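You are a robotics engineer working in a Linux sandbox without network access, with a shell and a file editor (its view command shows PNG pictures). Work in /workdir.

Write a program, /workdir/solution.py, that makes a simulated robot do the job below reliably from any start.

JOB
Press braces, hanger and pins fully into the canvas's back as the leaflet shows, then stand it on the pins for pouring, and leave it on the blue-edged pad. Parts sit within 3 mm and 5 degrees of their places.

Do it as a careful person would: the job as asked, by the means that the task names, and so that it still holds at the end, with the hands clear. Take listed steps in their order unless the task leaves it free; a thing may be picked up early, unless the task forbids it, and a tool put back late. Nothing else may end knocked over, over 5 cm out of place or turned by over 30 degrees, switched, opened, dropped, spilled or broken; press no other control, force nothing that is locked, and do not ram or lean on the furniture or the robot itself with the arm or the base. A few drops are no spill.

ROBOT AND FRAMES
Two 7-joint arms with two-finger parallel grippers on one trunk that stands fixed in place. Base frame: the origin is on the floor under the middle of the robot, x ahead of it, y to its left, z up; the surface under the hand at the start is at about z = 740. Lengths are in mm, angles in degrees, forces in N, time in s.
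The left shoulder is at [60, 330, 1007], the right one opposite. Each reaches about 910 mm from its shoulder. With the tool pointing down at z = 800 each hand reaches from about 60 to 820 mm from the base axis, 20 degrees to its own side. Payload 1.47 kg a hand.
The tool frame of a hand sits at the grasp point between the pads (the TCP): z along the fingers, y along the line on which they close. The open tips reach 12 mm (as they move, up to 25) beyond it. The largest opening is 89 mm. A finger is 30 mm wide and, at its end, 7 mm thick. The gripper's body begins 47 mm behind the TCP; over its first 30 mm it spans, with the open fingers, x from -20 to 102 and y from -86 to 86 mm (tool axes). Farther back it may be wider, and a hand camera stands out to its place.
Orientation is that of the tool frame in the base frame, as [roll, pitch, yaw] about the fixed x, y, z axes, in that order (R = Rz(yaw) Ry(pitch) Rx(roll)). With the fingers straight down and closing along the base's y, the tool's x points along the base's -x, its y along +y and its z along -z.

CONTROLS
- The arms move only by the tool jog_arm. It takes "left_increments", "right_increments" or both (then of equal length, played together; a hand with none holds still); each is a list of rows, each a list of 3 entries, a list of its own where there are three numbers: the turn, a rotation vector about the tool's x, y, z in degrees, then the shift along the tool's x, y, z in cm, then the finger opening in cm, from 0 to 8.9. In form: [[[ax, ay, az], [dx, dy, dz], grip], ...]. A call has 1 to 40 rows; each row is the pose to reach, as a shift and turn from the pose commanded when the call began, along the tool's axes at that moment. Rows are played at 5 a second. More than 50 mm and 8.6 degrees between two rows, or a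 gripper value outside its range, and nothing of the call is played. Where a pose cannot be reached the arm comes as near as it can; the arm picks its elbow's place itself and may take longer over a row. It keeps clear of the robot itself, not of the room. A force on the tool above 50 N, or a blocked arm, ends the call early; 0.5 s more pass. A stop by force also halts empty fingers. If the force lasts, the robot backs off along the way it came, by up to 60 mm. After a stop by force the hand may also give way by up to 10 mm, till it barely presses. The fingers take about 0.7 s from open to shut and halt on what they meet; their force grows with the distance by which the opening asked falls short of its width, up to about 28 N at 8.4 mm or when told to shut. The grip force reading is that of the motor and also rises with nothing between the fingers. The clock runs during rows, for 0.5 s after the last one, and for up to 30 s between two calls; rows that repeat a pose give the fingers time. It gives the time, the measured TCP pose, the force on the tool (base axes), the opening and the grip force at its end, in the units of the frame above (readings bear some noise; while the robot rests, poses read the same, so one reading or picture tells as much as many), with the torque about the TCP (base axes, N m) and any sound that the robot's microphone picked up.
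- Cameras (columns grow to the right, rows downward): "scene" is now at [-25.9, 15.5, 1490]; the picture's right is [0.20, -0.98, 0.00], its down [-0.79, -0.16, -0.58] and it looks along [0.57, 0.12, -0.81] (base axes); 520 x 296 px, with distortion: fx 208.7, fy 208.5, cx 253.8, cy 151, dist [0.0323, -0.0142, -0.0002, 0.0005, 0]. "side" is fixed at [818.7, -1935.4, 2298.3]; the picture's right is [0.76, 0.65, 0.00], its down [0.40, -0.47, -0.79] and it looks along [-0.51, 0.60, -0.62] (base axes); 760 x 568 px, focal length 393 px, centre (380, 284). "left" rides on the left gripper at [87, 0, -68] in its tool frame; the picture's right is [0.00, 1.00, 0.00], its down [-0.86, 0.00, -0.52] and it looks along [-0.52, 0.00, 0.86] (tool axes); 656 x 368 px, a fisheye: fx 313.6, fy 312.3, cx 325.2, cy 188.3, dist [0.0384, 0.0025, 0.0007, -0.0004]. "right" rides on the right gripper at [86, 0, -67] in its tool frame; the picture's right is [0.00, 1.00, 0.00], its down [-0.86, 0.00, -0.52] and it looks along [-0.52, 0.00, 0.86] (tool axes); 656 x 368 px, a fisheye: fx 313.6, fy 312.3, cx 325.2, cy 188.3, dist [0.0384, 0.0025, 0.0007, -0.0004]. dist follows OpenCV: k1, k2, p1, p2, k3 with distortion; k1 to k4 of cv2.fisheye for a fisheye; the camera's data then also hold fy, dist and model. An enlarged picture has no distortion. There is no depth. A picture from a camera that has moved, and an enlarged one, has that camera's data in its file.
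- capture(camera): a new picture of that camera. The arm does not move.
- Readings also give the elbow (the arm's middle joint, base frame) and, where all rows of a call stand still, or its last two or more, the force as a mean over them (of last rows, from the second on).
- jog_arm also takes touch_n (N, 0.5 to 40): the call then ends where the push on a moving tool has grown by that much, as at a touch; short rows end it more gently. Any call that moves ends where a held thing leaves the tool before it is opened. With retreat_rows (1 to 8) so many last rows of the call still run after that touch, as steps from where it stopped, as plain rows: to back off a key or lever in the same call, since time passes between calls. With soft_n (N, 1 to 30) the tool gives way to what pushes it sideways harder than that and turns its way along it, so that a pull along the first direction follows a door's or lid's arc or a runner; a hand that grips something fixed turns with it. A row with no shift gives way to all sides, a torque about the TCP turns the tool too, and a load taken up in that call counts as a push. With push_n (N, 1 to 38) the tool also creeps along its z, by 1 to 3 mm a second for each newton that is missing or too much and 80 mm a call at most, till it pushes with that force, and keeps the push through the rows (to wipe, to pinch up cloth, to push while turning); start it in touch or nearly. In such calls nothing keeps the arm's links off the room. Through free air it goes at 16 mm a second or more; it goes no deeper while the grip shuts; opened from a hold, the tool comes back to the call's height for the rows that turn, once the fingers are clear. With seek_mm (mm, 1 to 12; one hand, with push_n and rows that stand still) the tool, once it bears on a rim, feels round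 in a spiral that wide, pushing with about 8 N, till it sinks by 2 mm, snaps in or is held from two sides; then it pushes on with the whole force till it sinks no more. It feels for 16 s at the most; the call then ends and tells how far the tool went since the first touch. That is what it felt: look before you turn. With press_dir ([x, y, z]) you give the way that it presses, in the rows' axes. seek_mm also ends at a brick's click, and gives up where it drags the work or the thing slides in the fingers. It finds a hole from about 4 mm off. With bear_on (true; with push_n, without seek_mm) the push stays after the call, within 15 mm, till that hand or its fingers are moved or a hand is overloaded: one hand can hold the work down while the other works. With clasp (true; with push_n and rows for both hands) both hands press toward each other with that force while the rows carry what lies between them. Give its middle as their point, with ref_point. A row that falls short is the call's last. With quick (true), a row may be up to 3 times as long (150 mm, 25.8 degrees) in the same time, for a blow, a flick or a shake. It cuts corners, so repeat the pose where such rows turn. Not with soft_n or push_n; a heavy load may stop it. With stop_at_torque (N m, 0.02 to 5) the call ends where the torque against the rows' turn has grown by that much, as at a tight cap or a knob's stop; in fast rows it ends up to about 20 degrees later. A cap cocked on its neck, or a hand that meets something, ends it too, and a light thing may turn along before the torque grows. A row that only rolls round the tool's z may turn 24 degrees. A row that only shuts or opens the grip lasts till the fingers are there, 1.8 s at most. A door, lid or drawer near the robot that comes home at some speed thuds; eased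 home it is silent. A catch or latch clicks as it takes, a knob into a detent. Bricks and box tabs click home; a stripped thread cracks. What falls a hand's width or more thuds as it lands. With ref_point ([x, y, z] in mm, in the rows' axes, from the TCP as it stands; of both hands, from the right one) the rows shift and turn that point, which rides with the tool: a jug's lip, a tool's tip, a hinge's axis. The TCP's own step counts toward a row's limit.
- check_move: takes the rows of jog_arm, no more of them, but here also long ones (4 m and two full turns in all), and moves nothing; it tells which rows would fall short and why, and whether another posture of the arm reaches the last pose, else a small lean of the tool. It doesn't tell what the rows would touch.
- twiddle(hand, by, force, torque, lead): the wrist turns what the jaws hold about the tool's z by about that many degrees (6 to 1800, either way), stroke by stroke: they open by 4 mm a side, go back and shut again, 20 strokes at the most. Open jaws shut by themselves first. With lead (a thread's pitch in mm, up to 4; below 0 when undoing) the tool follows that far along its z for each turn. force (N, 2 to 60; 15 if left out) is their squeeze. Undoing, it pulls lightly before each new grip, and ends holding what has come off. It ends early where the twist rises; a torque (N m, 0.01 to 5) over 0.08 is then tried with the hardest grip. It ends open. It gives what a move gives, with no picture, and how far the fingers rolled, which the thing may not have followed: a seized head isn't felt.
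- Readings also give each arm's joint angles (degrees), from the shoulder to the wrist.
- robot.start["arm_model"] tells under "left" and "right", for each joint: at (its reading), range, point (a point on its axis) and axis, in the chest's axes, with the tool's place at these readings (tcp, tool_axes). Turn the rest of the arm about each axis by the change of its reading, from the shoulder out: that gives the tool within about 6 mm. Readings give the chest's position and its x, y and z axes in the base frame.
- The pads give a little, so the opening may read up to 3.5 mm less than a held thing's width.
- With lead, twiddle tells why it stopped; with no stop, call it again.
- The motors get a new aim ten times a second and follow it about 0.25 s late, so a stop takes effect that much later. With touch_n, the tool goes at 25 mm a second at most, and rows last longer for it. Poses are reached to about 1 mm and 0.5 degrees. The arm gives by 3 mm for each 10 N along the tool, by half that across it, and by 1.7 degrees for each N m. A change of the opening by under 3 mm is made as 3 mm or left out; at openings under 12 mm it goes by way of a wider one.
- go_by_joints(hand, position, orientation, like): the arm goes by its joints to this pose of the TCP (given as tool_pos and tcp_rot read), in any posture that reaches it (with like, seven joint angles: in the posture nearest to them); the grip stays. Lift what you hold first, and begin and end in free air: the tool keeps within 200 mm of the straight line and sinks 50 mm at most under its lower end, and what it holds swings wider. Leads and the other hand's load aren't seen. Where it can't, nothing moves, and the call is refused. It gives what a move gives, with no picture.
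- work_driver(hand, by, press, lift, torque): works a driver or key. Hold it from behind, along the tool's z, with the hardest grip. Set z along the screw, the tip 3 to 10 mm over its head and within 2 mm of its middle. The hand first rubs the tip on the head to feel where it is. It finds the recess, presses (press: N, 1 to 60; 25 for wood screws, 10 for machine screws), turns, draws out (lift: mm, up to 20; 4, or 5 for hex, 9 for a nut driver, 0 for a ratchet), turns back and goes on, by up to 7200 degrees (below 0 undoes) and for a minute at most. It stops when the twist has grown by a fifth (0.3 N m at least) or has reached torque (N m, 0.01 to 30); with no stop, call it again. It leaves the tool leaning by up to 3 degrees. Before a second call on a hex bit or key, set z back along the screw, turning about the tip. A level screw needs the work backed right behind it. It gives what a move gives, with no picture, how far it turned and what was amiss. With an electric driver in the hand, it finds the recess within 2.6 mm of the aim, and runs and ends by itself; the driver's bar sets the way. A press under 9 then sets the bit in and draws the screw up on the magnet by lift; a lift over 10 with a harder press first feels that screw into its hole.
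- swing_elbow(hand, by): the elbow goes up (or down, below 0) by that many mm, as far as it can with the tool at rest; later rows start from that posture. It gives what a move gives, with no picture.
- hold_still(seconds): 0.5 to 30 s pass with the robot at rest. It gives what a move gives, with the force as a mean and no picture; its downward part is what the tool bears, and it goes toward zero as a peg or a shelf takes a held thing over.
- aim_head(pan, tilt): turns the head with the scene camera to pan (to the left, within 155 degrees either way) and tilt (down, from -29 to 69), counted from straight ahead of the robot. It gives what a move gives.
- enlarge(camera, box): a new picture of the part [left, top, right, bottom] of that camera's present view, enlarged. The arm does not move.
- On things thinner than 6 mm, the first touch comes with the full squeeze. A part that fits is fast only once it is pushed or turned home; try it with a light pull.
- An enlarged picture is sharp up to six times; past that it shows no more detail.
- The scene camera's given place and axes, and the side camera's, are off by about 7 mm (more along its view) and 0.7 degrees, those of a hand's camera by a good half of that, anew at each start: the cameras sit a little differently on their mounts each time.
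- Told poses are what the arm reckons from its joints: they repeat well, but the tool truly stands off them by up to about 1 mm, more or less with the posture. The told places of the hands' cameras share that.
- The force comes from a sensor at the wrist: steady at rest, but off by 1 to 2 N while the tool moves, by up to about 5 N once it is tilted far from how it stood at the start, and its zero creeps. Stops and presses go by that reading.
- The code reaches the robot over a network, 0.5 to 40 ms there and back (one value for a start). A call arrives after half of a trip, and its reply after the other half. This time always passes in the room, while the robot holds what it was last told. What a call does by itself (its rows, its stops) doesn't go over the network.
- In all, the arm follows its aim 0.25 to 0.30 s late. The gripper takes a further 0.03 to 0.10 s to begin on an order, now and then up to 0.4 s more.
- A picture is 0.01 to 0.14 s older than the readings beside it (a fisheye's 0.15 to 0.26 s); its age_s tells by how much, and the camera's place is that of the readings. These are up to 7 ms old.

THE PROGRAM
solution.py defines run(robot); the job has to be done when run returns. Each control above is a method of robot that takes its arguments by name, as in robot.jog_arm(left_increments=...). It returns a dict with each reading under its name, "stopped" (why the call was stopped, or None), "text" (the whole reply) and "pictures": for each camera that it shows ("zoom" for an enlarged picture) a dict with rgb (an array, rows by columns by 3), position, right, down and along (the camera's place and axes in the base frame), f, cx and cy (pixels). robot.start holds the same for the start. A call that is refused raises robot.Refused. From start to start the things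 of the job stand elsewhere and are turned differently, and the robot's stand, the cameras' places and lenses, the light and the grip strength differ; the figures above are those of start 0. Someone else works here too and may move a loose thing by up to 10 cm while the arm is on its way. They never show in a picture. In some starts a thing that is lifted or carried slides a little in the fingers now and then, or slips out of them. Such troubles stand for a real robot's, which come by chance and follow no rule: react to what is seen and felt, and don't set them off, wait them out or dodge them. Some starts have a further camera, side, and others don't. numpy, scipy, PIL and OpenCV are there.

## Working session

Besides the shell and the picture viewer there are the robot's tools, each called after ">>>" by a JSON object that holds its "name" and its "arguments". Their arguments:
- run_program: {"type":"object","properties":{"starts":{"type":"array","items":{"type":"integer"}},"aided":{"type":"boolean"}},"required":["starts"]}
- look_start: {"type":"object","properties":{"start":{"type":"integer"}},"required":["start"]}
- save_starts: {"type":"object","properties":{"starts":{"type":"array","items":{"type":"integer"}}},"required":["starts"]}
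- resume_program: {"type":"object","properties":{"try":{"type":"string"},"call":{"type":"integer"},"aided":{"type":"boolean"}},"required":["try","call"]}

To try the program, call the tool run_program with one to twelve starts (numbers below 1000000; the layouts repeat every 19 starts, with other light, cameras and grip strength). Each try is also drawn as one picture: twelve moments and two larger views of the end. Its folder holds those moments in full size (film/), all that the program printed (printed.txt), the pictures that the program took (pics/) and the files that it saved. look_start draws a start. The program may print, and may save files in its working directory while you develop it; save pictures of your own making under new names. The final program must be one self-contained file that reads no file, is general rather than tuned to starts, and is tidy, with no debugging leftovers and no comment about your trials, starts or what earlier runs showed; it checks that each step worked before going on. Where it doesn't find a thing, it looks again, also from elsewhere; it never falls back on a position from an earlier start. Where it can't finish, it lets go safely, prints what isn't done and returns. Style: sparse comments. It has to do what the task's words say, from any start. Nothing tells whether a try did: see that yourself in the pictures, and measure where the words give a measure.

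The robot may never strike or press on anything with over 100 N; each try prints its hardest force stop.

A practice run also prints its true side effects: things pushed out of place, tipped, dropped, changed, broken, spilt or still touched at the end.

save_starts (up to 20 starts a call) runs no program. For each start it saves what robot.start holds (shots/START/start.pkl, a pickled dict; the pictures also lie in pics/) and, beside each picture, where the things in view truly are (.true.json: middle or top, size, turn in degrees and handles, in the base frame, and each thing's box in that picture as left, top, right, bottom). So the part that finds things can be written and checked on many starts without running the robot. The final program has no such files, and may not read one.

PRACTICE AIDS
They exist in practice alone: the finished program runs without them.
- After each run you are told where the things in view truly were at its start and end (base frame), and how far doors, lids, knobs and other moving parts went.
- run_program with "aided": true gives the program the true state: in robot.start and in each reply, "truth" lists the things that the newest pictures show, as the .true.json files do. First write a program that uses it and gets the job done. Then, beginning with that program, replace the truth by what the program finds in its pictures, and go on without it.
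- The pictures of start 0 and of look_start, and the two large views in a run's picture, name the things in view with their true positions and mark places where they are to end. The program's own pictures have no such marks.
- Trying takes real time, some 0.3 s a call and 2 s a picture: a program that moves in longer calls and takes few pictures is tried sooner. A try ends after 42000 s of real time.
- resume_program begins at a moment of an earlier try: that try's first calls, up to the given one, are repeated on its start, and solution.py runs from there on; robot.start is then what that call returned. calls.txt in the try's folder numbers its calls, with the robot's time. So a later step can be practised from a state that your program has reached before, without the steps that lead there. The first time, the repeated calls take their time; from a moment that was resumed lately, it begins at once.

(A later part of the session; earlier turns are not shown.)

```bash
cd /workdir; cat src/h_brace.py src/i_hanger.py src/j_pins.py
```

```text
def brace_in_view(brace):
    """The edges of a brace's end, and of its sides near that end."""
    a, b, _ = brace.half - 0.15
    return [((a, -b, 0), (a, b, 0))] * 4 + [((a, y, 0), (a - 150, y, 0)) for y in (b, -b)]


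def pick_brace(bench, brace):
    """Picks the brace up and brings it over its seat; tells the grip, its pose in the hand, and the seat."""
    hand, gap = bench.left, 2 * brace.half[1]
    lying = bench.see_brace(brace)
    ways, costs, choices = [], [], []
    for end, seat, lean in product((0, 180), (brace.seat, brace.seat @ flat(0, 0, 0, 180)), (0, 12, 24)):
        grip = pinch(np.array([brace.half[0] - 70, 0, lean / 8 - 8]), tool_axes(0, lean), gap, 0)
        start, goal = lying @ flat(0, 0, 0, end), bench.canvas @ seat
        high = max(start.p[2], BACK + 12) + 22
        near, over = flat(goal.p[0], start.p[1], high, start.yaw), flat(*goal.p[:2], high, goal.yaw)
        path = [start.moved(45 * Z), start, flat(*start.p[:2], high, start.yaw), near]
        ways.append([pose @ grip for pose in path + [near.toward(over, k / 5) for k in range(1, 6)] + [goal]])
        costs.append(lean / 6 + bench.worn(start @ grip) / 2)
        choices.append((start, grip, seat))
    k = bench.use(hand).begin(ways, costs, gap=gap + 14)
    (start, grip, seat), way = choices[k], ways[k]
    bench.tried.append(start @ grip)
    hand.grip(gap + 14)
    picture = hand.look(start([(brace.half[0] + 15, 0, 0), (brace.half[0] - 130, 0, 0)]), 25)
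    seen, share = fit_outline([picture], start, brace_in_view(brace), (4, 2, 1), (4, 3, 3, 0.01, 0.5, 1), 2)
    dbg('pick', start, seen, share)  #DBG
    if share < 0.6:
        raise Trouble('the %s is not where it was' % brace.name)
    pinch_at(hand, seen @ grip, gap, brace.name)
    held = hand.pose.inv() @ seen
    del bench.things[brace.name]
    hand.go(*way[2:-1], speed=120, spin=30)
    return grip, held, seat


def aim_brace(bench, hand, brace, grip, held, seat):
    """Looks at the held brace and the pocket under its end together; tells its pose in the hand."""
    for _ in range(2):
        goal = bench.canvas @ seat
        hand.go(goal @ Pose((-12, 0, 45)) @ grip)
        picture = hand.look(goal([(brace.half[0] + 30, 0, 0), (0, 0, 0)]), 25)
        seen, share = refit([picture], hand.pose @ held, brace_in_view(brace), [(x, 0, 0) for x in (0, -6, 6)],
                            (3, 1.5, 0.8), (5, 1, 1, 0.01, 1, 0.5), 2)
        dbg('held', hand.pose.inv() @ seen, share)  #DBG
        if share < 0.6:
            raise Trouble('the %s has shifted in the fingers' % brace.name)
        held = hand.pose.inv() @ seen
        picture.hide(seen(corners(brace.half + (2, 2, 1)) - Z * brace.half[2]))
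        if bench.check_canvas(picture):
            return held
        bench.see_canvas(hand)
    raise Trouble('the pockets for the %s were not found' % brace.name)


def lay_brace(bench, brace):
    hand = bench.left
    grip, held, seat = pick_brace(bench, brace)

    def height():
        return (hand.pose @ held).p[2] - BACK

    for _ in range(5):
        held = aim_brace(bench, hand, brace, grip, held, seat)
        goal = bench.canvas @ seat @ held.inv()
        hand.go(goal.moved(15 * Z))
        hand.settle(goal.moved(15 * Z), 2)
        hand.feel(goal.moved(2 * Z), 4)
        dbg('lay', height(), hand.read('torque'))  #DBG
        if height() > 2.6:
            wiggle(hand, bench.canvas.p, 5, 2.2, 1.1)
            dbg('wiggled', height(), hand.read('torque'))  #DBG
        if height() < 4.5:
            hand.push(8, [hand.pose] * 5)
            hand.push(1, [hand.pose] * 4)
            hand.release(35)
            return bench.see_canvas(hand)
        hand.go(hand.pose.moved(20 * Z), speed=50)
    raise Trouble('the %s did not go into its pockets' % brace.name)


def fit_brace(bench, brace):
    reach = brace.half[0] - 25
    fit(bench, brace.name, lambda: lay_brace(bench, brace), brace.seat([(x, 0, 0) for x in (28 * (brace is LONG), reach, -reach)]),
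        Box(brace.seat @ Pose(-Z * brace.half[2]), brace.half))


LENGTH, WIDTH = 2 * HANGER[:2]
HANGER_CORNERS = np.vstack([corners(HANGER * (1, 1, 0.5)) - Z * HANGER[2] / 2, [(x, 0, -HANGER[2] - PRONG) for x in (19, -19)]])


def see_hanger(bench):
    """Finds the hanger where it lies on its side; tells the pose of the side that is up."""
    bench.things.pop('loose hanger', None)
    for hand, area, pictures in bench.see_small_parts():
        for guess in find_hangers(pictures, area)[:2]:
            hand.visit(guess.p, 170, off=6)
            picture = hand.look(guess.p, 55)
            _, side = search([picture], Grid(Pose(guess.p), 50, 0.6), SIDE_EDGES, range(0, 360, 3), absent=NOT_HANGER)[0]
            side, share = fit_outline([picture], side, SIDE_EDGES + PRONG_EDGES, (1.5, 0.8), (2, 2, 0.01, 0.01, 0.01, 4), 1)
            dbg('hanger', guess, side, share, true(bench.robot, 'sawtooth hanger'))  #DBG
            if share > 0.55:
                bench.things['loose hanger'] = Box(side @ Pose((0, 8, -6)), np.array([24.5, 8, 6]))
                return side
    raise Trouble('the hanger was not found')


def end_grip(azimuth, lean, roll, offset):
    """A grip on the two ends of the lying hanger, in the frame of its upper side."""
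    rise = 1.2 + (15 - abs(offset)) * np.sin(np.radians(abs(lean))) + 0.55 * abs(roll)
    R = tool_axes(azimuth, lean) @ turn(X, roll)
    return pinch(np.array([0, 4, rise - WIDTH]), R, LENGTH, 0) @ Pose((offset, 0, 0))


def take_hanger(bench, hand, side, grip):
    """Grips the hanger by its ends, starting from above the grip; tells its pose in the hand."""
    hand.grip(LENGTH + 11)
    hand.go((side @ grip).moved(40 * Z))
    picture = hand.look(side((0, 4, -6)), 40)
    seen, share = fit_outline([picture], side, SIDE_EDGES + PRONG_EDGES, (2, 1), (2, 2, 0.01, 0.01, 0.01, 4), 1)
    dbg('take hanger', seen, share)  #DBG
    if share < 0.4:
        raise Trouble('the hanger is not where it was')
    pinch_at(hand, side @ grip, LENGTH, 'hanger')
    del bench.things['loose hanger']
    held = hand.pose.inv() @ side @ ON_SIDE
    held.p[1] = 0
    hand.go(hand.pose.moved(40 * Z), speed=100)
    return held


def end_grips(side, leans, rolls):
    return [('loose hanger', side, end_grip(azimuth, lean, roll, offset), LENGTH, abs(offset) / 8 + abs(lean) / 10 + abs(roll) / 2)
            for azimuth in (90, -90) for lean in leans for roll in rolls for offset in (0, 8, -8)]


def pick_hanger(bench):
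    """Takes the hanger in the upright right hand, after laying it elsewhere if need be; tells its pose there."""
    for _ in range(3):
        side = see_hanger(bench)
        choice = approach(bench, bench.right, end_grips(side, [0], [0]))
        if choice:
            return take_hanger(bench, bench.right, *choice[1:3])
        for hand in (bench.right, bench.left):
            choice = approach(bench, hand, end_grips(side, (0, 12, -12, 25, -25, 38, -38), (0, 6, -6)))
            if choice:
                put_aside(bench, hand, take_hanger(bench, hand, *choice[1:3])(HANGER_CORNERS))
                break
    raise Trouble('the hanger could not be picked up')


def held_hanger(hand, held):
    """Looks at the hanger in the left hand; tells its pose there."""
    picture, pose = hand.look(hand.pose(held.p), 34), hand.pose @ held
    a, b, c = HANGER - 0.1
    x = a * np.sign(held.R[0, 0])
    end = [(x, b, 0), (x, b, -c), (x, -b, -c), (x, -b, 0)]
    seen, share = refit([picture], pose, rectangle(a, b) + list(zip(end, end[1:])), [(x, 0, 0) for x in (0, 3, -3, 6, -6)],
                        (2, 1, 0.5), (3, 0.5, 2, 0.5, 3, 0.5), 0.8)
    dbg('held hanger', hand.pose.inv() @ seen, share)  #DBG
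    if share < 0.6:
        raise Trouble('the hanger has shifted in the fingers')
    return hand.pose.inv() @ seen @ flat(0, 0, 0, 180 * (toothed(picture, seen) < -0.1))


def toothed(picture, hanger):
    """Above zero if the teeth are on the side that the hanger's y points to."""
    x = np.arange(-11.4, 11.5, 0.2)
    wave = np.exp(2j * np.pi * x / 5.7)
    swings = []
    for side in (1, -1):
        points = np.stack(np.broadcast_arrays(x, side * np.array([[4.6], [5.0], [5.4]]), 0), -1)
        rgb = np.log(picture.sample(picture.project(hanger(points))) + 12).mean(0)
        swings.append(norm(np.abs(wave @ (rgb - rgb.mean(0)))) / len(x))
    dbg('teeth', swings)  #DBG
    return swings[0] - swings[1]


def hand_over(bench, held):
    """The left hand takes the hanger from the right one, from behind; tells its pose in the left hand."""
    left, right = bench.left, bench.right
    grip = pinch(np.array([6.0, 0, 0]), tool_axes(180), WIDTH, 6.5)
    for roll, yaw in [(r, y) for y in (0, 25, -25, 50, -50) for r in (45, 60, 30)]:
        hanger = Pose(bench.canvas.p + 75 * Z, turn(Z, 180 + yaw) @ turn(X, roll))
        give, take = hanger @ held.inv(), hanger @ grip
        ways = [[pose @ Pose(-Z * back) for back in (90, 0)] for pose in (give, take)]
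        plans = [hand.plan([way], gap=70, fingers=True) for hand, way in zip((right, left), ways)]
        if all(plans):
            break
    else:
        raise Trouble('the hands cannot meet')
    dbg('hand over', roll, yaw, plans)  #DBG
    right.travel(ways[0][0], plans[0].posture)
    left.travel(ways[1][0], plans[1].posture)
    left.grip(WIDTH + 14)
    right.go(give)
    hanger, pictures = right.pose @ held, []
    for back in (60, 25):
        left.go(hanger @ grip @ Pose(-Z * back))
        pictures.append(left.look(hanger.p, 34))
    sides = [((-20, y, 0), (20, y, 0)) for y in (HANGER[1], -HANGER[1])]
    seen, share = refit(pictures, hanger, sides, [(0, y, 0) for y in (0, 3, -3)], (2, 1, 0.5), (0.01, 3, 1, 0.01, 0.01, 1), 0.8)
    teeth = sum(toothed(picture, seen) for picture in pictures)
    dbg('offered', hanger, seen, share, true(bench.robot, 'sawtooth hanger'))  #DBG
    if share < 0.45:
        raise Trouble('the hanger has shifted in the fingers')
    left.go(seen @ grip @ Pose(-Z * 14))
    if left.feel(seen @ grip, 4) > 2.5:
        raise Trouble('the hanger was not handed over')
    held = left.pose.inv() @ seen @ flat(0, 0, 0, 180 * (teeth < 0))
    left.take('hanger', WIDTH, lambda: put_aside(bench, left, held(HANGER_CORNERS)))
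    right.grip(LENGTH + 14)
    right.go(right.pose @ Pose(-Z * 90), speed=100)
    return held


def lay_hanger(bench):
    hand = bench.left
    held = hand_over(bench, pick_hanger(bench))
    bench.use(hand)

    def height():
        return (hand.pose @ held).p[2] - BACK - HANGER[2]

    for _ in range(5):
        held = held_hanger(hand, held)
        goal = bench.canvas @ HANGER_SEAT @ held.inv()
        hand.begin([[goal @ Pose((-35, 0, -45)), goal]], skip=BARE)
        if not bench.check_holes(hand.look(bench.canvas(HANGER_HOLES), 70), HANGER_HOLES):
            bench.see_canvas(hand)
            continue
        held = held_hanger(hand, held)
        goal = bench.canvas @ HANGER_SEAT @ held.inv()
        hand.go(goal.moved(12 * Z))
        hand.settle(goal.moved(12 * Z), 2)
        hand.feel(goal.moved(1.5 * Z), 4)
        dbg('lay', height(), hand.force)  #DBG
        if height() > 4:
            wiggle(hand, bench.canvas(HANGER_SEAT.p), 4, 2.2, 1.5)
            dbg('wiggled', height(), hand.force)  #DBG
        if height() < 4:
            hand.push(4, [hand.pose] * 4, soft_n=1)
            dbg('pushed', height(), hand.force, lowest_finger(hand.pose, WIDTH) - BACK)  #DBG
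            hand.shift(Z * max(1.5, BACK + 2 - lowest_finger(hand.pose, WIDTH)))
            return hand.release(35)
        hand.go(hand.pose.moved(25 * Z), speed=50)
    raise Trouble('the hanger did not go into its holes')


def fit_hanger(bench):
    fit(bench, 'hanger', lambda: lay_hanger(bench), HANGER_SEAT([(x, 0, 0) for x in (0, 19, -19)]),
        Box(HANGER_SEAT @ Pose(-Z * HANGER[2] / 2), HANGER * (1, 1, 0.5)))


def head_grips(pin):
    """Pinches on a pin's head from which it can be set upright: (pose in the pin's frame, width, cost)."""
    down = -pin.R[2]
    if down[2] > 0.85:
        return []
    if down[2] < -0.85:
        rolls = [(a, 0) for a in range(0, 360, 20)]
    else:
        rolls = [(bearing(down) + a, abs(a) / 6) for a in (0, 8, -8, 16, -16)]
    return [(pinch(Z * HEAD_MIDDLE, tool_axes(roll, slant), HEAD, depth) @ Pose((-ahead, 0, 0)), HEAD, cost + extra + (slant < 60))
            for roll, cost in rolls for slant in (65, 55) for ahead, depth, extra in ((6, 7, 0), (9, 5.5, 1.5))]


def any_grips(pin):
    """Grips that are good enough to lay a pin elsewhere: across its head, or from its head to its point."""
    toward, length = bearing(pin.R[:, 2]), PIN_HEIGHT + NEEDLE
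    kinds = [(a + b, HEAD_MIDDLE, HEAD, depth, 10, abs(b) / 10 + (7 - depth) / 3)
             for a in (0, 180) for b in (0, 18, -18) for depth in (7, 4)]
    leans = ((0, 0), (0, 1), (0, -1), (20, 0.8), (-20, -0.8))
    if abs(pin.R[2, 2]) < 0.17:
        kinds += [(a + b, PIN_HEIGHT - length / 2, length, 7, 8, 2 + abs(b) / 4) for a in (90, -90) for b in (0, 8, -8)]
    if pin.R[2, 2] < -0.85:
        kinds, leans = [(a, 2, 2 * PIN_PROFILE[1, 0], 8, 0, 0) for a in range(0, 360, 30)], ((30, 0), (-30, 0))
    grips = []
    for azimuth, middle, width, depth, reach, cost in kinds:
        for lean, offset in leans:
            pose = pinch(pin(Z * middle), tool_axes(toward + azimuth, lean), width, depth) @ Pose((offset * reach, 0, 0))
            grips.append((pin.inv() @ pose, width, cost + abs(offset) / 2 + abs(lean) / 10))
    return grips


def hold_block(bench, hand, pin, grip):
    """Sets a hand's fingertips on the block beside a pin that the other hand is about to pull out."""
    block = bench.things['block'].pose
    avoid = hand.other.limbs() + [box for z in (0, 35) for box in gripper_boxes((pin @ grip).moved(z * Z), HEAD + 9)]
    options, socket = [], block.inv()(pin.p)[:2]
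    for spot in product(range(-36, 37, 18), range(-72, 73, 18)):
        away = spot - socket
        leverage = 1 / np.min((BLOCK[:2] - np.sign(away) * spot) / (np.abs(away) + 1e-6))
        place = block((*spot, BLOCK[2]))
        for a, lean, spin in product((0, 35, -35), (0, 20, 35), (0, 50, -50, 100, -100)):
            R = tool_axes(bearing(place - hand.shoulder) + a, lean) @ turn(Z, spin)
            options.append((pinch(place + lean / 4 * Z, R, 0, 0), 3 * leverage + lean / 20 + abs(spin) / 200))
    room = ball_room(np.vstack([finger_balls(0), body_balls(0)]), [pose for pose, _ in options], avoid + bench.boxes('block'))
    options = sorted((o for o, r in zip(options, room) if r > 14), key=lambda option: option[1])
    for batch in (options[:60], options[60::12]):
        ways = [[pose @ Pose(-60 * Z), pose] for pose, _ in batch]
        found = batch and hand.plan(ways, [cost for _, cost in batch], 0, avoid=avoid)
        if found:
            above, pose = ways[found.number]
            dbg('hold block', pose, pin, batch[found.number][1], found.cost)  #DBG
            hand.grip(0)
            hand.travel(above, found.posture)
            hand.go(pose @ Pose(-18 * Z), pose.moved(12 * Z), speed=80)
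            hand.feel(pose.moved(-12 * Z), 3)
            return hand.push(15, [hand.pose] * 10, soft_n=1)
    return None


def take_pin(bench, hand, name, pin, grip, width):
    """Grips a pin, starting from well above the grip, and lifts it; tells its pose in the hand."""
    pictures = []
    hand.grip(width + 9)
    planted = pin.R[2, 2] > 0.95 and 'block' in bench.things and box_distance(bench.things['block'], pin.p) < 6
    helped = planted and hold_block(bench, hand.other, pin, grip)
    for height in (70, 30):
        hand.go((pin @ grip).moved(height * Z))
        pictures.append(hand.look(pin_middle(pin), 36))
    seen, share = fit_pin(pictures, pin, (4, 4, 4, 6, 6, 0.01))
    dbg('take pin', pin_middle(pin), pin_middle(seen), pin.apart(seen), share, 'width', width, pin @ grip, seen(PIN_RIMS)[:, 2].min())  #DBG
    if share < 0.3 or norm(pin_middle(seen) - pin_middle(pin)) > 12:
        raise Trouble('the pin is not where it was')
    hovering, sight = seen(PIN_RIMS)[:, 2].min() - TABLE, pin_middle(seen) - pictures[0].camera.p
    if hovering < 3:
        seen = seen.moved(-sight * hovering / sight[2])
    pose = seen @ grip
    unloaded = hand.force[2]
    pinch_at(hand, pose.moved(Z * max(0, TABLE + 1 - lowest_finger(pose, width))), width, 'pin')
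    del bench.things[name]
    held = hand.pose.inv() @ seen
    if planted:
        for k in range(10):  #DBG
            hand.shift(2 * Z, speed=10); hand.wait(); dbg('pull', hand.pose, hand.force, hand.other.force, hand.gap)  #DBG
        hand.shift(22 * Z, speed=12)
        hand.wait()
        if hand.force[2] < unloaded - 1.3:
            raise Trouble('the pin is stuck in its block')
    hand.go(hand.pose.moved((50 - 22 * planted) * Z), speed=60)
    if helped:
        hand.other.ease_off()
        hand.other.go(hand.other.pose @ Pose(-70 * Z))
        hand.other.park()
    return held


def see_pins(bench):
    """Looks about until all pins are accounted for."""
    loose = len(PIN_HOLES) - sum(name.startswith('pin') for name in bench.fitted)
    if not any(len(bench.pins) >= loose for _ in bench.see_small_parts()) and not bench.pins:
        raise Trouble('no loose pin was found')


def pin_grips(bench, grips_of):
    """Grips on the loose pins; any that lie on the canvas come first."""
    pins = list(enumerate(bench.pins))
    astray = [(k, pin) for k, pin in pins if box_distance(bench.things['canvas cloth'], pin_middle(pin) * (1, 1, 0) + TABLE * Z) < 20]
    return [('loose pin %d' % k, pin, *grip) for k, pin in astray or pins for grip in grips_of(pin)]


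def pick_pin(bench):
    """Takes a pin in the right hand so that it can be set upright, after laying it elsewhere if need be; tells its pose there."""
    for _ in range(4):
        choice = approach(bench, bench.right, pin_grips(bench, head_grips))
        if choice:
            take_pin(bench, bench.right, *choice)
            held = choice[2].inv()
            return held @ flat(0, 0, 0, bearing(held.R[1]) + 90)
        for hand in (bench.right, bench.left):
            choice = approach(bench, hand, pin_grips(bench, any_grips))
            if choice:
                put_aside(bench, hand, take_pin(bench, hand, *choice)(PIN_RIMS), (65, -65) if choice[1].R[2, 2] < -0.85 else (0,))
                break
        see_pins(bench)
    raise Trouble('no pin could be picked up')


def held_pin(hand, held):
    """Looks at the pin in the hand, which shows all but its place along its axis; tells its pose there."""
    picture = hand.look(hand.pose(pin_middle(held)), 30)
    starts = [hand.pose @ held.swung(turn(Y, a), held(Z * HEAD_MIDDLE)) for a in (0, 9, -9, 18, -18, 30, -30, 45, -45)]
    seen, share = max((fit_pin([picture], s, (4, 0.7, 0.01, 1.5, 8, 0.01), 200) for s in starts), key=lambda fit: fit[1])
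    dbg('held pin', held, hand.pose.inv() @ seen, share, hand.gap)  #DBG
    if share < 0.5:
        raise Trouble('the pin has shifted in the fingers')
    return hand.pose.inv() @ seen


def hole_ways(bench, hole, held):
    """Ways to bring a held pin home, each from where the camera sees the hole."""
    seats = [flat(*bench.canvas(hole), a) for a in range(0, 360, 15)]
    return [[seat @ Pose((-88, 0, NEEDLE + 32)) @ held.inv(), seat @ held.inv()] for seat in seats]


def lay_pin(bench, hole):
    hand, usual = bench.right, pinch(Z * HEAD_MIDDLE, tool_axes(0, 55), HEAD, 0).inv()
    if not hand.plan(hole_ways(bench, hole, usual)):
        lay_out_canvas(bench, 180)
    see_pins(bench)
    if any(norm(pin.p - bench.canvas(hole) - 5 * Z) < 8 and pin.R[2, 2] > 0.97 for pin in bench.pins):
        return bench.put_pins([])
    held = pick_pin(bench)

    def height():
        return (hand.pose @ held).p[2] - BACK

    for _ in range(5):
        held = held_pin(hand, held)
        hand.begin(hole_ways(bench, hole, held))
        picture = hand.look(bench.canvas(hole), 90)
        held = held_pin(hand, held)
        hide_pin(picture, hand.pose @ held, 1.3)
        if not bench.check_holes(picture, [hole]):
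            bench.see_canvas(hand)
            continue
        goal = flat(*bench.canvas(hole), (hand.pose @ held).yaw) @ held.inv()
        hand.go(goal.moved((NEEDLE + 25) * Z), goal.moved((NEEDLE + 9) * Z), speed=80)
        hand.settle(goal.moved((NEEDLE + 9) * Z), 2)
        hand.feel(goal.moved(1.5 * Z), 3)
        dbg('lay', height(), hand.force, goal.inv() @ hand.pose)  #DBG
        if height() > 10:
            wiggle(hand, bench.canvas(hole), 2, 1.8)
            dbg('wiggled', height(), hand.force)  #DBG
        for force in (8, 12):
            if height() > 5:
                hand.push(force, [hand.pose] * 8, soft_n=1)
                dbg('pushed', height(), hand.force, goal.inv() @ hand.pose)  #DBG
        hand.push(1, [hand.pose] * 5, soft_n=1)
        held = held_pin(hand, held)
        pin = hand.pose @ held
        dbg('set', pin.inv()(bench.canvas(hole)), np.degrees(np.arccos(pin.R[2, 2])))  #DBG
        if height() < 7.5 and pin.R[2, 2] > 0.985 and norm(pin.inv()(bench.canvas(hole))[:2]) < 2.5:
            return hand.release(45)
        hand.go(hand.pose.moved(30 * Z), speed=50)
    raise Trouble('the pin did not go into its hole')


def fit_corner(bench, number):
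    hole = PIN_HOLES[number]
    fit(bench, 'pin %d' % number, lambda: lay_pin(bench, hole), [hole + Z * PIN_HEIGHT] * 2,
        Box(Pose(hole + Z * PIN_HEIGHT / 2), np.array([HEAD, HEAD, PIN_HEIGHT]) / 2))
```

```bash
cd /workdir; cat src/k_flip.py src/l_run.py; cat dev/trace.py; cat dev/x.sh dev/l.sh dev/build.py
```

```text
# The canvas is raised about the lower edge of its hanger side, and lowered about the heads of the pins on that side.
RAISING_PIVOT = np.array([0, CANVAS[1], -THICK])
LOWERING_PIVOT = np.array([0, PIN_HOLES[0, 1] + HEAD / 2, PIN_HEIGHT])
TOP_EDGE = np.array([0, -CANVAS[1], 0])
LANDING, PITCH, LOOSE = 60.0, 32.0, 56.0


def tilted(canvas, pivot, angle):
    return canvas.swung(turn(canvas.R[:, 0], angle), canvas(pivot))


def edge_grip(azimuth):
    """A grip on the middle of the bar opposite the hanger, across the canvas's thickness."""
    return pinch(TOP_EDGE - Z * THICK / 2, turn(X, 90) @ tool_axes(azimuth), THICK, 26)


def stands(bench):
    """Places on the pad for the canvas on its pins, each with its cost."""
    rim = np.vstack([along_edges(rectangle(*CANVAS, z), 20)[0] for z in (0, -THICK)])
    boxes, found = bench.boxes(but=WHOLE), []
    for x, y, yaw in product((-15, -30, -42, -52), (0, 30, -30), (0, 10, -10)):
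        stand = bench.pad @ flat(x, y, PIN_HEIGHT, 90 + yaw) @ Pose(R=turn(X, 180))
        points = np.vstack([stand(rim), tilted(stand, LOWERING_PIVOT, LANDING)(rim)])
        room = min(box_distance(box, points).min() for box in boxes)
        margin = (PAD - np.abs(bench.pad.inv()(stand(rim))[:, :2])).min()
        if room > 5 and margin > 0:
            found.append((stand, max(0, 25 - room) / 5 + max(0, 30 - margin) / 10))
    return found


def swinging(raised, stand, grip):
    """The hand's way that swings the hanging canvas out, till its lower pins are just over the pad."""
    landing = tilted(stand, LOWERING_PIVOT, LANDING)
    poses = [raised.toward(landing, share) for share in np.linspace(0, 1, 7)]
    low = [min(pose([RAISING_PIVOT, -TOP_EDGE, LOWERING_PIVOT])[:, 2]) for pose in poses]
    return [pose.moved((TABLE + 16 - z) * Z) @ grip for pose, z in zip(poses, low)]


def lowering(stand, grip):
    """The hand's ways that lower the canvas onto its pins: first gripping it, then with it lying on the lower finger."""
    gripped = [tilted(stand, LOWERING_PIVOT, angle) for angle in np.linspace(LANDING, PITCH, 5)]
    opened = gripped[-1] @ grip.moved(-Z * (LOOSE - THICK) / 2)
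    loose = [opened.moved(tilted(stand, LOWERING_PIVOT, angle)(TOP_EDGE) - gripped[-1](TOP_EDGE)) for angle in (24, 16, 8, 0)]
    loose.append(loose[-1].moved(-4 * Z))
    return [pose @ grip for pose in gripped], loose + [loose[-1] @ Pose(-60 * Z)]


def plan_raising(bench, hand, arc):
    """A grip from above with which the hand can take the canvas along the arc and then leave, its way and the plan."""
    side = hand.sign
    grips = [(bar_grip(2, -side * 112, 90 + 90 * side, lean), abs(lean) / 10) for lean in (0, 15)]
    grips += [(bar_grip(2 + side, side * 80, azimuth, lean), 0.5 + abs(lean) / 10) for azimuth in (0, 180) for lean in (0, 15, -15)]
    grips = [(grip, cost + bench.worn(arc[0] @ grip) / 2) for grip, cost in grips
             if finger_room([arc[0] @ grip], BAR + 18, bench.boxes(but=BARE))[0] > 2]
    ways = [[pose @ grip for pose in (arc[0].moved(60 * Z), *arc, arc[-1] @ Pose(55 * Z))] for grip, _ in grips]
    for way in ways:
        aside = Pose(way[-1].p + side * 170 * Y, way[0].R)
        way += [way[-1].toward(aside, share) for share in (1 / 3, 2 / 3, 1)]
    found = ways and hand.plan(ways, [cost for _, cost in grips], BAR + 18, skip=WHOLE)
    return found and (grips[found.number][0], ways[found.number], found)


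def plan_lowering(bench, hand, raised):
    """A grip and a stand with which the hand can take the raised canvas and lower it, and the plan."""
    options = [(edge_grip(azimuth), stand, cost) for stand, cost in stands(bench) for azimuth in (0, 180)]
    ways = [[raised @ grip @ Pose(-70 * Z)] + swinging(raised, stand, grip) + sum(lowering(stand, grip), [])
            for grip, stand, _ in options]
    found = ways and hand.plan(ways, [cost for _, _, cost in options], LOOSE, skip=WHOLE)
    return found and (*options[found.number][:2], found)


def plan_turning(bench):
    """The hand that raises the canvas, the canvas's arc, which also draws it back and aside, and both hands' plans."""
    rim, boxes, found = along_edges(rectangle(*CANVAS, -THICK), 20)[0], bench.boxes(but=WHOLE), []
    for angle, back, aside in product((85, 76), (60, 100, 25), (0, 60)):
        for hand in (bench.right, bench.left):
            slide = Z - back * bench.canvas.R[:, 1] - hand.sign * aside * Y
            arc = [tilted(bench.canvas, RAISING_PIVOT, -angle * s).moved(s * slide) for s in np.linspace(0, 1, 9)]
            if min(box_distance(box, pose(rim)).min() for box in boxes for pose in arc[1:]) < 8:
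                continue
            raising = plan_raising(bench, hand, arc)
            taking = raising and plan_lowering(bench, hand.other, arc[-1])
            if taking:
                found.append((raising[2].cost + taking[2].cost + aside / 200, hand, arc, raising, taking))
                dbg('turning', hand.side, angle, back, aside, raising[2].cost, taking[2].cost)  #DBG
    if not found:
        raise Trouble('no way to turn the canvas over was found')
    return min(found, key=lambda option: option[0])[1:]


def raise_canvas(bench):
    """One hand tilts the canvas up and the other takes its top bar; tells that hand, its grip and the place to stand it."""
    giver, arc, (grip, way, plan), (top_grip, stand, top_plan) = plan_turning(bench)
    taker, top, raising, leaving = giver.other, arc[-1] @ top_grip, way[1:len(arc) + 1], way[len(arc) + 1:]
    bench.use(giver).travel(way[0], plan.posture)
    take_bar(bench, giver, grip,
             lambda: giver.move(*[pose for pose in raising[::-1] if pose.p[2] < giver.pose.p[2] + 3], speed=80, spin=20))
    giver.go(*raising[1:], speed=80, spin=20)
    bench.put_canvas(arc[-1])
    taker.grip(LOOSE)
    taker.travel(top @ Pose(-70 * Z), top_plan.posture)
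    taker.go(top @ Pose(-36 * Z))
    if taker.feel(top) > 3:
        raise Trouble('the canvas was not handed over')
    taker.take('canvas', THICK, lambda: lower_canvas(bench, taker, top_grip, stand))
    giver.grip(BAR + 18, slowly=True)
    giver.go(*leaving, speed=120)
    with suppress(Trouble):
        giver.park()
    return taker, top_grip, stand


def lower_canvas(bench, hand, grip, stand):
    hand.load = hand.load._replace(put_back=lambda: hand.feel(lowering(stand, grip)[0][-1]))
    hand.move(*swinging(bench.canvas, stand, grip), speed=80, spin=20)
    landing = lowering(stand, grip)[0][0]
    hand.feel(landing.moved(-4 * Z), 2.5)
    slid = np.clip(hand.pose.p[2] - landing.p[2], 0, 14) / np.sin(np.radians(LANDING))
    dbg('landed', hand.pose.p - landing.p, hand.force, hand.gap)  #DBG
    stand = stand.moved(stand.R[:, 1] * slid * np.cos(np.radians(LANDING)))
    gripped, loose = lowering(stand, grip.moved(-slid * Y))
    hand.move(*gripped[1:], speed=70, spin=15)
    hand.grip(LOOSE, slowly=True)
    hand.move(*loose[:-2], speed=50)
    hand.move(*loose[-2:], speed=40)
    bench.put_canvas(stand)
    hand.go(hand.pose.moved(110 * Z))


def see_standing(bench):
    """Looks for the canvas's face at the height of a canvas on its pins; tells its pose, or None."""
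    hand, level = bench.use(bench.left), bench.pad @ Pose((-20, 0, PIN_HEIGHT + THICK))
    hand.visit(level.p, 430, off=2)
    hand.clear_view()
    picture = hand.look(level(corners(np.append(PAD + 40, 0))))
    found = search([picture], Grid(level, 330, 3), rectangle(*CANVAS), range(0, 180, 2), 3)
    fits = [fit_outline([picture], pose, rectangle(*CANVAS), (8, 4, 2), (20, 20, 10, 0.01, 0.01, 10), 6) for _, pose in found]
    pose, share = max(fits, key=lambda fit: fit[1])
    dbg('standing', pose, share)  #DBG
    dark = np.median(picture.plan_view(Grid(pose, CANVAS, 10))[0]) < 0.6 * np.percentile(picture.rgb, 95)
    return pose if share > 0.6 and abs(pose.p[2] - level.p[2]) < 12 and dark and not back_up(picture, pose) else None


def turn_over(bench):
    face = see_standing(bench) if bench.canvas.R[2, 2] < 0.9 else None
    if not face:
        lay_out_canvas(bench)
        lower_canvas(bench, *raise_canvas(bench))
        face = see_standing(bench)
    if not face or (np.abs(bench.pad.inv()(face(PIN_HOLES))[:, :2]) > PAD - HEAD / 2).any():
        raise Trouble('the canvas does not stand on the pad')


PREPARING = [('finding the canvas', Bench.survey),
             ('measuring the left camera', lambda bench: bench.calibrate(bench.left)),
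             ('finding the pad', Bench.see_pad),
             ('measuring the right camera', lambda bench: bench.calibrate(bench.right)),
             ('finding the small parts', see_hanger),
             ('finding the braces', lambda bench: [bench.see_brace(brace) for brace in (SHORT, LONG)]),
             ('laying out the canvas', lay_out_canvas)]
FITTING = [('fitting the long brace', lambda bench: fit_brace(bench, LONG)),
           ('fitting the short brace', lambda bench: fit_brace(bench, SHORT)),
           ('fitting the hanger', fit_hanger),
           ('fitting the first pin', lambda bench: fit_corner(bench, 2)),
           ('fitting the second pin', lambda bench: fit_corner(bench, 0)),
           ('fitting the third pin', lambda bench: fit_corner(bench, 1)),
           ('fitting the fourth pin', lambda bench: fit_corner(bench, 3))]
STEPS = PREPARING + FITTING + [('standing the canvas on its pins', turn_over)]


def accomplish(bench, name, step):
    bench.readings['snaps'] = 0
    for attempt in range(8):
        try:
            if attempt and (name, step) in FITTING:
                lay_out_canvas(bench, leeway=60 if attempt < 3 else 15)
            step(bench)
            state(bench)  #DBG
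            return True
        except (Trouble, bench.robot.Refused) as trouble:
            print('While %s: %s.' % (name, trouble))
            dbg('TROUBLE', name, trouble, 'call', bench.robot.n)  #DBG
            for hand in sorted((bench.left, bench.right), key=lambda hand: bool(hand.load)):
                hand.let_go()
    return False


def run(robot):
    bench = Bench(robot)
    first = restore(bench) if 'RESUMED' in globals() else 0  #DBG
    for k, (name, step) in enumerate(STEPS):
        if k < first: continue  #DBG
        bench.step = k + 1  #DBG
        if not accomplish(bench, name, step):
            print('Not done: %s.' % ', '.join(name for name, _ in STEPS[k:]))
            break
    else:
        print('The canvas stands on its pins on the pad.')
    for hand in (bench.left, bench.right):
        with suppress(Trouble, robot.Refused):
            hand.park()

import time as _time, pickle as _pickle
np.set_printoptions(suppress=True, linewidth=200, precision=2)
_LOG=[]
def dbg(*a):
    s=' '.join(('%.2f'%x if isinstance(x,(float,np.floating)) else str(x)) for x in a)
    with open('log.txt','a') as f: f.write(s+'\n')
class Traced:
    def __init__(s,r): s.r=r; s.start=r.start; s.Refused=r.Refused; s.n=0; s.truth=r.start.get('truth'); s.fix()
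    def fix(s):
        pics=s.start.get('pictures') or {}
        if 'left' in pics and 'right' in pics and s.start.get('clock',0)<1: return
        s.start=dict(s.start); s.start.update(s.r.hold_still(seconds=0.5))
        s.start['pictures']={k:s.r.capture(camera=k)['pictures'][k] for k in('left','right')}
        s.n=globals().get('RESUMED',0)+3
    def __getattr__(s,name):
        def f(**k):
            try: r=getattr(s.r,name)(**k)
            except s.Refused as e:
                dbg('   REFUSED',name,str(e)[:200],{a:np.round(b).tolist() for a,b in k.items() if a in('position','orientation','like')}); raise
            s.n+=1
            if r.get('truth'): s.truth=r['truth']
            if name in('jog_arm','go_by_joints'):
                side=k.get('hand') or ('left' if 'left_increments' in k else 'right')
                o={a:b for a,b in k.items() if a not in('left_increments','right_increments','hand','position','orientation','like')}
                extra=[l for l in r['text'].split('\n') if not l.startswith(('left_','right_','clock','chest','head pan','left joints','right joints','stops so far','stopped'))]
                dbg('  #%d %.0fs %s %s'%(s.n,r['clock'],name[:3],side[0]),r[side+'_tool_pos'],r[side+'_tcp_rot'],'F',r[side+'_force'],'g',r[side+'_finger_gap'],'q',np.round(r[side+'_joint angles']).astype(int).tolist(),o or '',(r['stopped'] or '')[:110],' | '.join(extra)[:300])
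            elif name in('enlarge','capture'):
                dbg('  #%d pic'%s.n,k)
                for p in r['pictures'].values(): cv2.imwrite('p%04d.jpg'%s.n,np.asarray(p['rgb'])[:,:,::-1],[1,93]) if False else None
            return r
        return f
def true(robot,name):
    return [{k:t[k] for k in('centre','top','yaw','tilt') if k in t} for t in robot.truth or [] if t['name']==name]
def state(b):
    P=lambda p:'Pose(%s,%s)'%(p.p.tolist(),p.R.tolist())
    B=lambda d:'{'+','.join('%r:Box(%s,np.array(%s))'%(k,P(v.pose),list(map(float,v.half))) for k,v in d.items())+'}'
    with open('state%d.py'%b.robot.n,'w') as f:
        f.write('RESUMED=%d\n'%b.robot.n); f.write('def restore(b):\n b.pad=%s\n b.things.update(%s)\n b.fitted.update(%s)\n b.put_canvas(%s)\n b.left.correction=%s\n b.right.correction=%s\n for h in (b.left,b.right): h.opening=0 if h.read("gripper_force")>5 else min(h.gap,OPEN)\n return %d\n'%(P(b.pad),B(b.things),B(b.fitted),P(b.canvas),P(b.left.correction),P(b.right.correction),getattr(b,'step',0)))
    dbg('STATE',b.robot.n,getattr(b,'step',0),'clock',b.readings['clock'])
#!/bin/bash
# x.sh statefile expfile
cd /workdir; cat "$@" > dev/exp_tmp.py; python3 dev/build.py dev/exp_tmp.py
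#!/bin/bash
# l.sh run-folder : non-move log lines;  l.sh folder pattern : matching move lines
if [ -d /workdir/runs/$1 ]; then d=/workdir/runs/$1; else d=$(ls -d /workdir/runs/$1*); fi
for x in $d; do echo "== $x"; if [ -z "$2" ]; then grep -v '^  #' $x/log.txt | cut -c1-220; else grep -E "$2" $x/log.txt | sed 's/, .press_dir[^}]*//' | cut -c1-260; fi; done
"""build.py [experiment file] -> solution.py ; 'final' strips #DBG lines"""
import sys, glob, re
arg=sys.argv[1] if len(sys.argv)>1 else None
src=''.join(open(f).read() for f in sorted(glob.glob('/workdir/src/*.py')))
if arg=='final':
    src=''.join(l for l in src.splitlines(True) if not l.rstrip().endswith('#DBG'))
    src=re.sub(r'\n{4,}','\n\n\n',src).rstrip()+'\n'
else:
    src+=open('/workdir/dev/trace.py').read()
    if arg: src+=open(arg).read()
    src+='\n_run=run\ndef run(robot):\n    _run(Traced(robot))\n'
open('/workdir/solution.py','w').write(src); open('/workdir/dev/sol.py','w').write(src)
compile(src,'solution.py','exec')
```

```bash
cd /workdir; grep -n -E "hold block|pull|take pin|TROUBLE" runs/037_start11/log.txt | cut -c1-220 | head -40; ls runs/037_start11 runs/037_start11/pics | head -60; cat /tmp/st.py | cut -c1-200; cat dev/off.py; cat dev/fake.py
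```

```text
24:hold block <[ 434.8 -146.8  788.3] [-151.8  -21.6 -107.3]> <[ 516.2 -165.6  760.6] [-0.1  1.1 -0. ]> 6.05 6.78
37:take pin [ 516.47 -165.62  776.48] [ 516.69 -167.59  779.84] (3.9060469704446517, 1.292992963138609) 0.87 width 22.40 <[ 507.5 -181.7  792.2] [-177.9  -64.4   58.1]> 752.77
43:pull <[ 507.8 -183.9  795.5] [179.7 -64.8  60.2]> [ 2.3 -1.6 -6.6] [-2.3 -0.8 13.6] 22.30
45:pull <[ 507.6 -183.7  797.4] [179.4 -64.9  60.5]> [ -0.2  -1.4 -11.5] [-3.8  1.3 16.2] 22.30
47:pull <[ 507.5 -183.4  799.6] [179.4 -64.8  60.5]> [ -0.3  -1.4 -12.3] [-4.6  1.7 17.5] 22.30
49:pull <[ 507.3 -183.7  801.6] [179.4 -64.8  60.5]> [ -0.3  -1.4 -12.9] [-5.5  2.5 18.7] 22.30
51:pull <[ 507.  -183.5  803.3] [179.4 -64.8  60.5]> [  0.4  -1.6 -13.3] [-5.8  2.4 19.6] 22.30
53:pull <[ 507.  -183.3  805. ] [179.4 -64.8  60.5]> [ -0.1  -1.4 -13.8] [-6.3  3.3 20.4] 22.30
55:pull <[ 506.6 -183.4  807. ] [179.4 -64.8  60.5]> [  0.   -1.5 -14.2] [-6.8  3.7 21.2] 22.30
57:pull <[ 506.6 -183.3  808.7] [179.4 -64.8  60.5]> [  0.2  -1.5 -14.5] [-6.9  3.3 21.6] 22.30
59:pull <[ 506.5 -183.2  810.7] [179.4 -64.7  60.5]> [ -0.2  -1.7 -15. ] [-7.2  3.9 22.6] 22.30
61:pull <[ 506.7 -183.3  812.9] [179.4 -64.7  60.5]> [ -0.4  -1.8 -15.5] [-7.4  3.9 23.5] 22.30
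63:TROUBLE fitting the first pin the pin is stuck in its block call 490
108:take pin [ 406.59 -283.98  750.98] [ 407.63 -283.27  751.19] (1.2705556206197286, 0.4071103006933419) 0.96 width 22.40 <[ 420.4 -280.2  770.5] [180.   21.3  15.4]> 740.98
runs/037_start11:
calls.txt
film
film.png
log.txt
pics
printed.txt
solution.py
state576.py

runs/037_start11/pics:
475_left.json
475_left.png
476_right.json
476_right.png
486_zoom.json
486_zoom.png
490_zoom.json
490_zoom.png
494_zoom.json
494_zoom.png
509_zoom.json
509_zoom.png
512_zoom.json
512_zoom.png
558_zoom.json
558_zoom.png
568_zoom.json
568_zoom.png
572_zoom.json
572_zoom.png
576_zoom.json
576_zoom.png
582_zoom.json
582_zoom.png
585_zoom.json
585_zoom.png
592_zoom.json
592_zoom.png
600_zoom.json
600_zoom.png
601_zoom.json
601_zoom.png
610_zoom.json
610_zoom.png
622_zoom.json
622_zoom.png
RESUMED=424
def restore(b):
 b.pad=Pose([505.970901298851, 120.66093547762343, 739.9994214064725],[[0.9999937211642765, -0.0035436749319620324, 0.0], [0.0035436749319620324, 0.9999937211642765, 0.0], [0.0, 0.0, 1.000000000000000
 b.things.update({'mast':Box(Pose([-100.0, 0.0, 1150.0],[[1.0, 0.0, 0.0], [0.0, 1.0, 0.0], [0.0, 0.0, 1.0]]),np.array([75.0, 75.0, 450.0])),'left column':Box(Pose([59.868, 330.124, 907.0],[[1.0, 0.0, 
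 b.fitted.update({'long brace':Box(Pose([0.0, 0.0, -5.0],[[1.0, 0.0, 0.0], [0.0, 1.0, 0.0], [0.0, 0.0, 1.0]]),np.array([153.5, 12.5, 5.0])),'short brace':Box(Pose([0.0, 0.0, -5.0],[[2.220446049250313e
 b.put_canvas(Pose([497.87927528634594, 82.71039876106605, 758.0060864059261],[[-0.001989510183949648, -0.9999980180891295, -7.527975642488086e-05], [0.9999980015316223, -0.001989495314724499, -0.0001
 b.left.correction=Pose([1.839763022628534, -2.707652032948441, -3.536935955843609],[[0.999949397937707, -0.001995845139215076, -0.009859927291702065], [0.0019419544965800658, 0.9999831419059044, -0.0
 b.right.correction=Pose([-5.072407579871497, 3.624851624104162, -3.2111196519530285],[[0.9999777271187261, 0.002825255947258165, 0.006046750805108948], [-0.002803982753931927, 0.9999898605210075, -0.
 for h in (b.left,b.right): h.opening=0 if h.read("gripper_force")>5 else min(h.gap,OPEN)
 return 10
import sys, glob, json, time
sys.path.insert(0,'/workdir/dev')
import sol
from sol import *
sol.dbg=lambda *a: print(*a)
def load(f,corr=Pose()):
    d=json.load(open(f[:-4]+'.json')); d['rgb']=cv2.imread(f)[:,:,::-1].copy(); p=Picture(d,corr); p.name=f; return p
def truth(n):
    out={}
    for f in sorted(glob.glob('/workdir/shots/%d/pics/*.true.json'%(n%19))):
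        for t in json.load(open(f))['things']:
            c=t.get('centre',t.get('top'))
            l=out.setdefault(t['name'],[])
            if not any(np.allclose(c,o[0]) for o in l): l.append((np.array(c),t['yaw'],t.get('tilt')))
    return out
SETS={int(d.split('start')[1]):sorted(glob.glob(d+'/pics/*zoom.png')) for d in glob.glob('/workdir/runs/00[67]_start*')}
def draw(p,pose=None,edges=(),im=None,col=(0,255,0),k=1):
    if im is None: im=cv2.resize(np.clip(p.rgb,0,255).astype(np.uint8)[:,:,::-1].copy(),None,fx=k,fy=k,interpolation=cv2.INTER_CUBIC)
    for e in edges:
        a,b=((p.project(pose(e))+0.5)*k-0.5)*16
        cv2.line(im,tuple(int(v) for v in a),tuple(int(v) for v in b),col,1,cv2.LINE_AA,4)
    return im
def mont(ims,cols,W=None,out='/workdir/dev/a.png'):
    if W: ims=[cv2.resize(i,None,fx=W/i.shape[1],fy=W/i.shape[1],interpolation=cv2.INTER_AREA) for i in ims]
    H=max(i.shape[0] for i in ims); W=max(i.shape[1] for i in ims)
    ims=[cv2.copyMakeBorder(i,0,H-i.shape[0],0,W-i.shape[1],0) for i in ims]
    while len(ims)%cols: ims.append(np.zeros_like(ims[0]))
    cv2.imwrite(out,np.vstack([np.hstack(ims[k:k+cols]) for k in range(0,len(ims),cols)]))
def draw_pin(p,pin,im=None,col=(0,255,0)):
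    E=[e for r,z in sol.PIN_PROFILE[1:-1] for e in loop([r*heading(a)[:2] for a in range(0,360,10)],z)]+[((0,0,0),(0,0,-NEEDLE))]
    return draw(p,pin,E,im,col)
class FH:
    def __init__(s,p,gap,corr): s.pose=p.told@MOUNT.inv(); s.gap=gap; s.correction=corr
def hide(p,gap,corr): Hand.hide_fingers(FH(p,gap,corr),p)

def runpic(run,*calls):
    """pictures of a run by the call numbers in its log, with that run's camera corrections"""
    import re
    d=glob.glob('/workdir/runs/%s*'%run)[0]
    lines=[l for l in open(d+'/log.txt') if ' pic ' in l and 'box' in l]
    files=sorted(glob.glob(d+'/pics/*zoom.png'),key=lambda f:int(f.split('/')[-1].split('_')[0]))[-len(lines):]
    st=sorted(glob.glob(d+'/state*.py'),key=lambda f:int(re.findall(r'state(\d+)',f)[0]))
    corr={}
    if st:
        for side,txt in re.findall(r'b\.(\w+)\.correction=(.*)',open(st[-1]).read()): corr[side]=eval(txt)
    out=[]
    for c in calls:
        k=[i for i,l in enumerate(lines) if l.startswith('  #%d pic'%c)][0]
        out.append(load(files[k],corr.get(re.findall(r"'camera': '(\w+)'",lines[k])[0],Pose())))
    return out
from off import *
import pickle
class Fake:
    def __init__(s,n): s.start=pickle.load(open('/workdir/shots/%d/start.pkl'%(n%19),'rb')); s.truth=None
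def bench(n,pins=None):
    b=Bench(Fake(n)); T=truth(n)
    b.pad=flat(*T['blue-edged pad'][0][0],0)
    c,yaw,_=T.get('leaflet',[(b.pad.p+(285,0,133),-90,0)])[0]; foot=flat(*c,yaw); b.put_leaflet(flat(*(c-turn(Z,yaw)@SHEET((0,150,0)))[:2],TABLE,yaw))
    c,yaw,_=T['pin block'][0]; b.things['block']=Box(flat(*c,yaw),np.array([55.,90,10]))
    c,yaw,_=T.get('brace rest',[(b.pad.p+(0,340,10),-90,0)])[0]; b.things['rest']=Box(flat(*c,yaw),np.array([56.,112,10]))
    if pins: b.put_pins(pins)
    b.put_canvas(work_place(b,90))
    return b
def scan_pins(n):
    import os
    d='/workdir/runs/010_start%d'%n; f=d+'/pins.pkl'
    if not os.path.exists(f):
        F=sorted(glob.glob(d+'/pics/*zoom.png'))[-4:-1]; cal=pickle.load(open(d+'/cal.pkl','rb')); P=[load(x,Pose(cal[2],cal[3])) for x in F]
        pad=flat(*truth(n)['blue-edged pad'][0][0],0); old=sol.dbg; sol.dbg=lambda*a:None
        pins=find_pins(P,Box(pad@Pose((10,-340,0)),(270,200))); sol.dbg=old
        pickle.dump([(p.p,p.R) for p in pins],open(f,'wb'))
    return [Pose(*p) for p in pickle.load(open(f,'rb'))]
def setq(b,h,q):
    p,R=(a[0] for a in h.chain.forward(q[None])[:2])
    b.readings[h.side+'_joint angles']=q; b.readings[h.side+'_tool_pos']=p; b.readings[h.side+'_tcp_rot']=Rotation.from_matrix(R).as_euler('xyz',degrees=True)
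def parked(b):
    for h in (b.left,b.right): setq(b,h,h.plan([[h.rest]])[1])
    return b
def benchof(run,state):
    b=Bench(Fake(int(run.split('start')[1]))); b.readings.update(left_gripper_force=0,right_gripper_force=0)
    g=dict(globals()); exec(open('/workdir/runs/%s/state%d.py'%(run,state)).read(),g); g['restore'](b)
    return parked(b)
```

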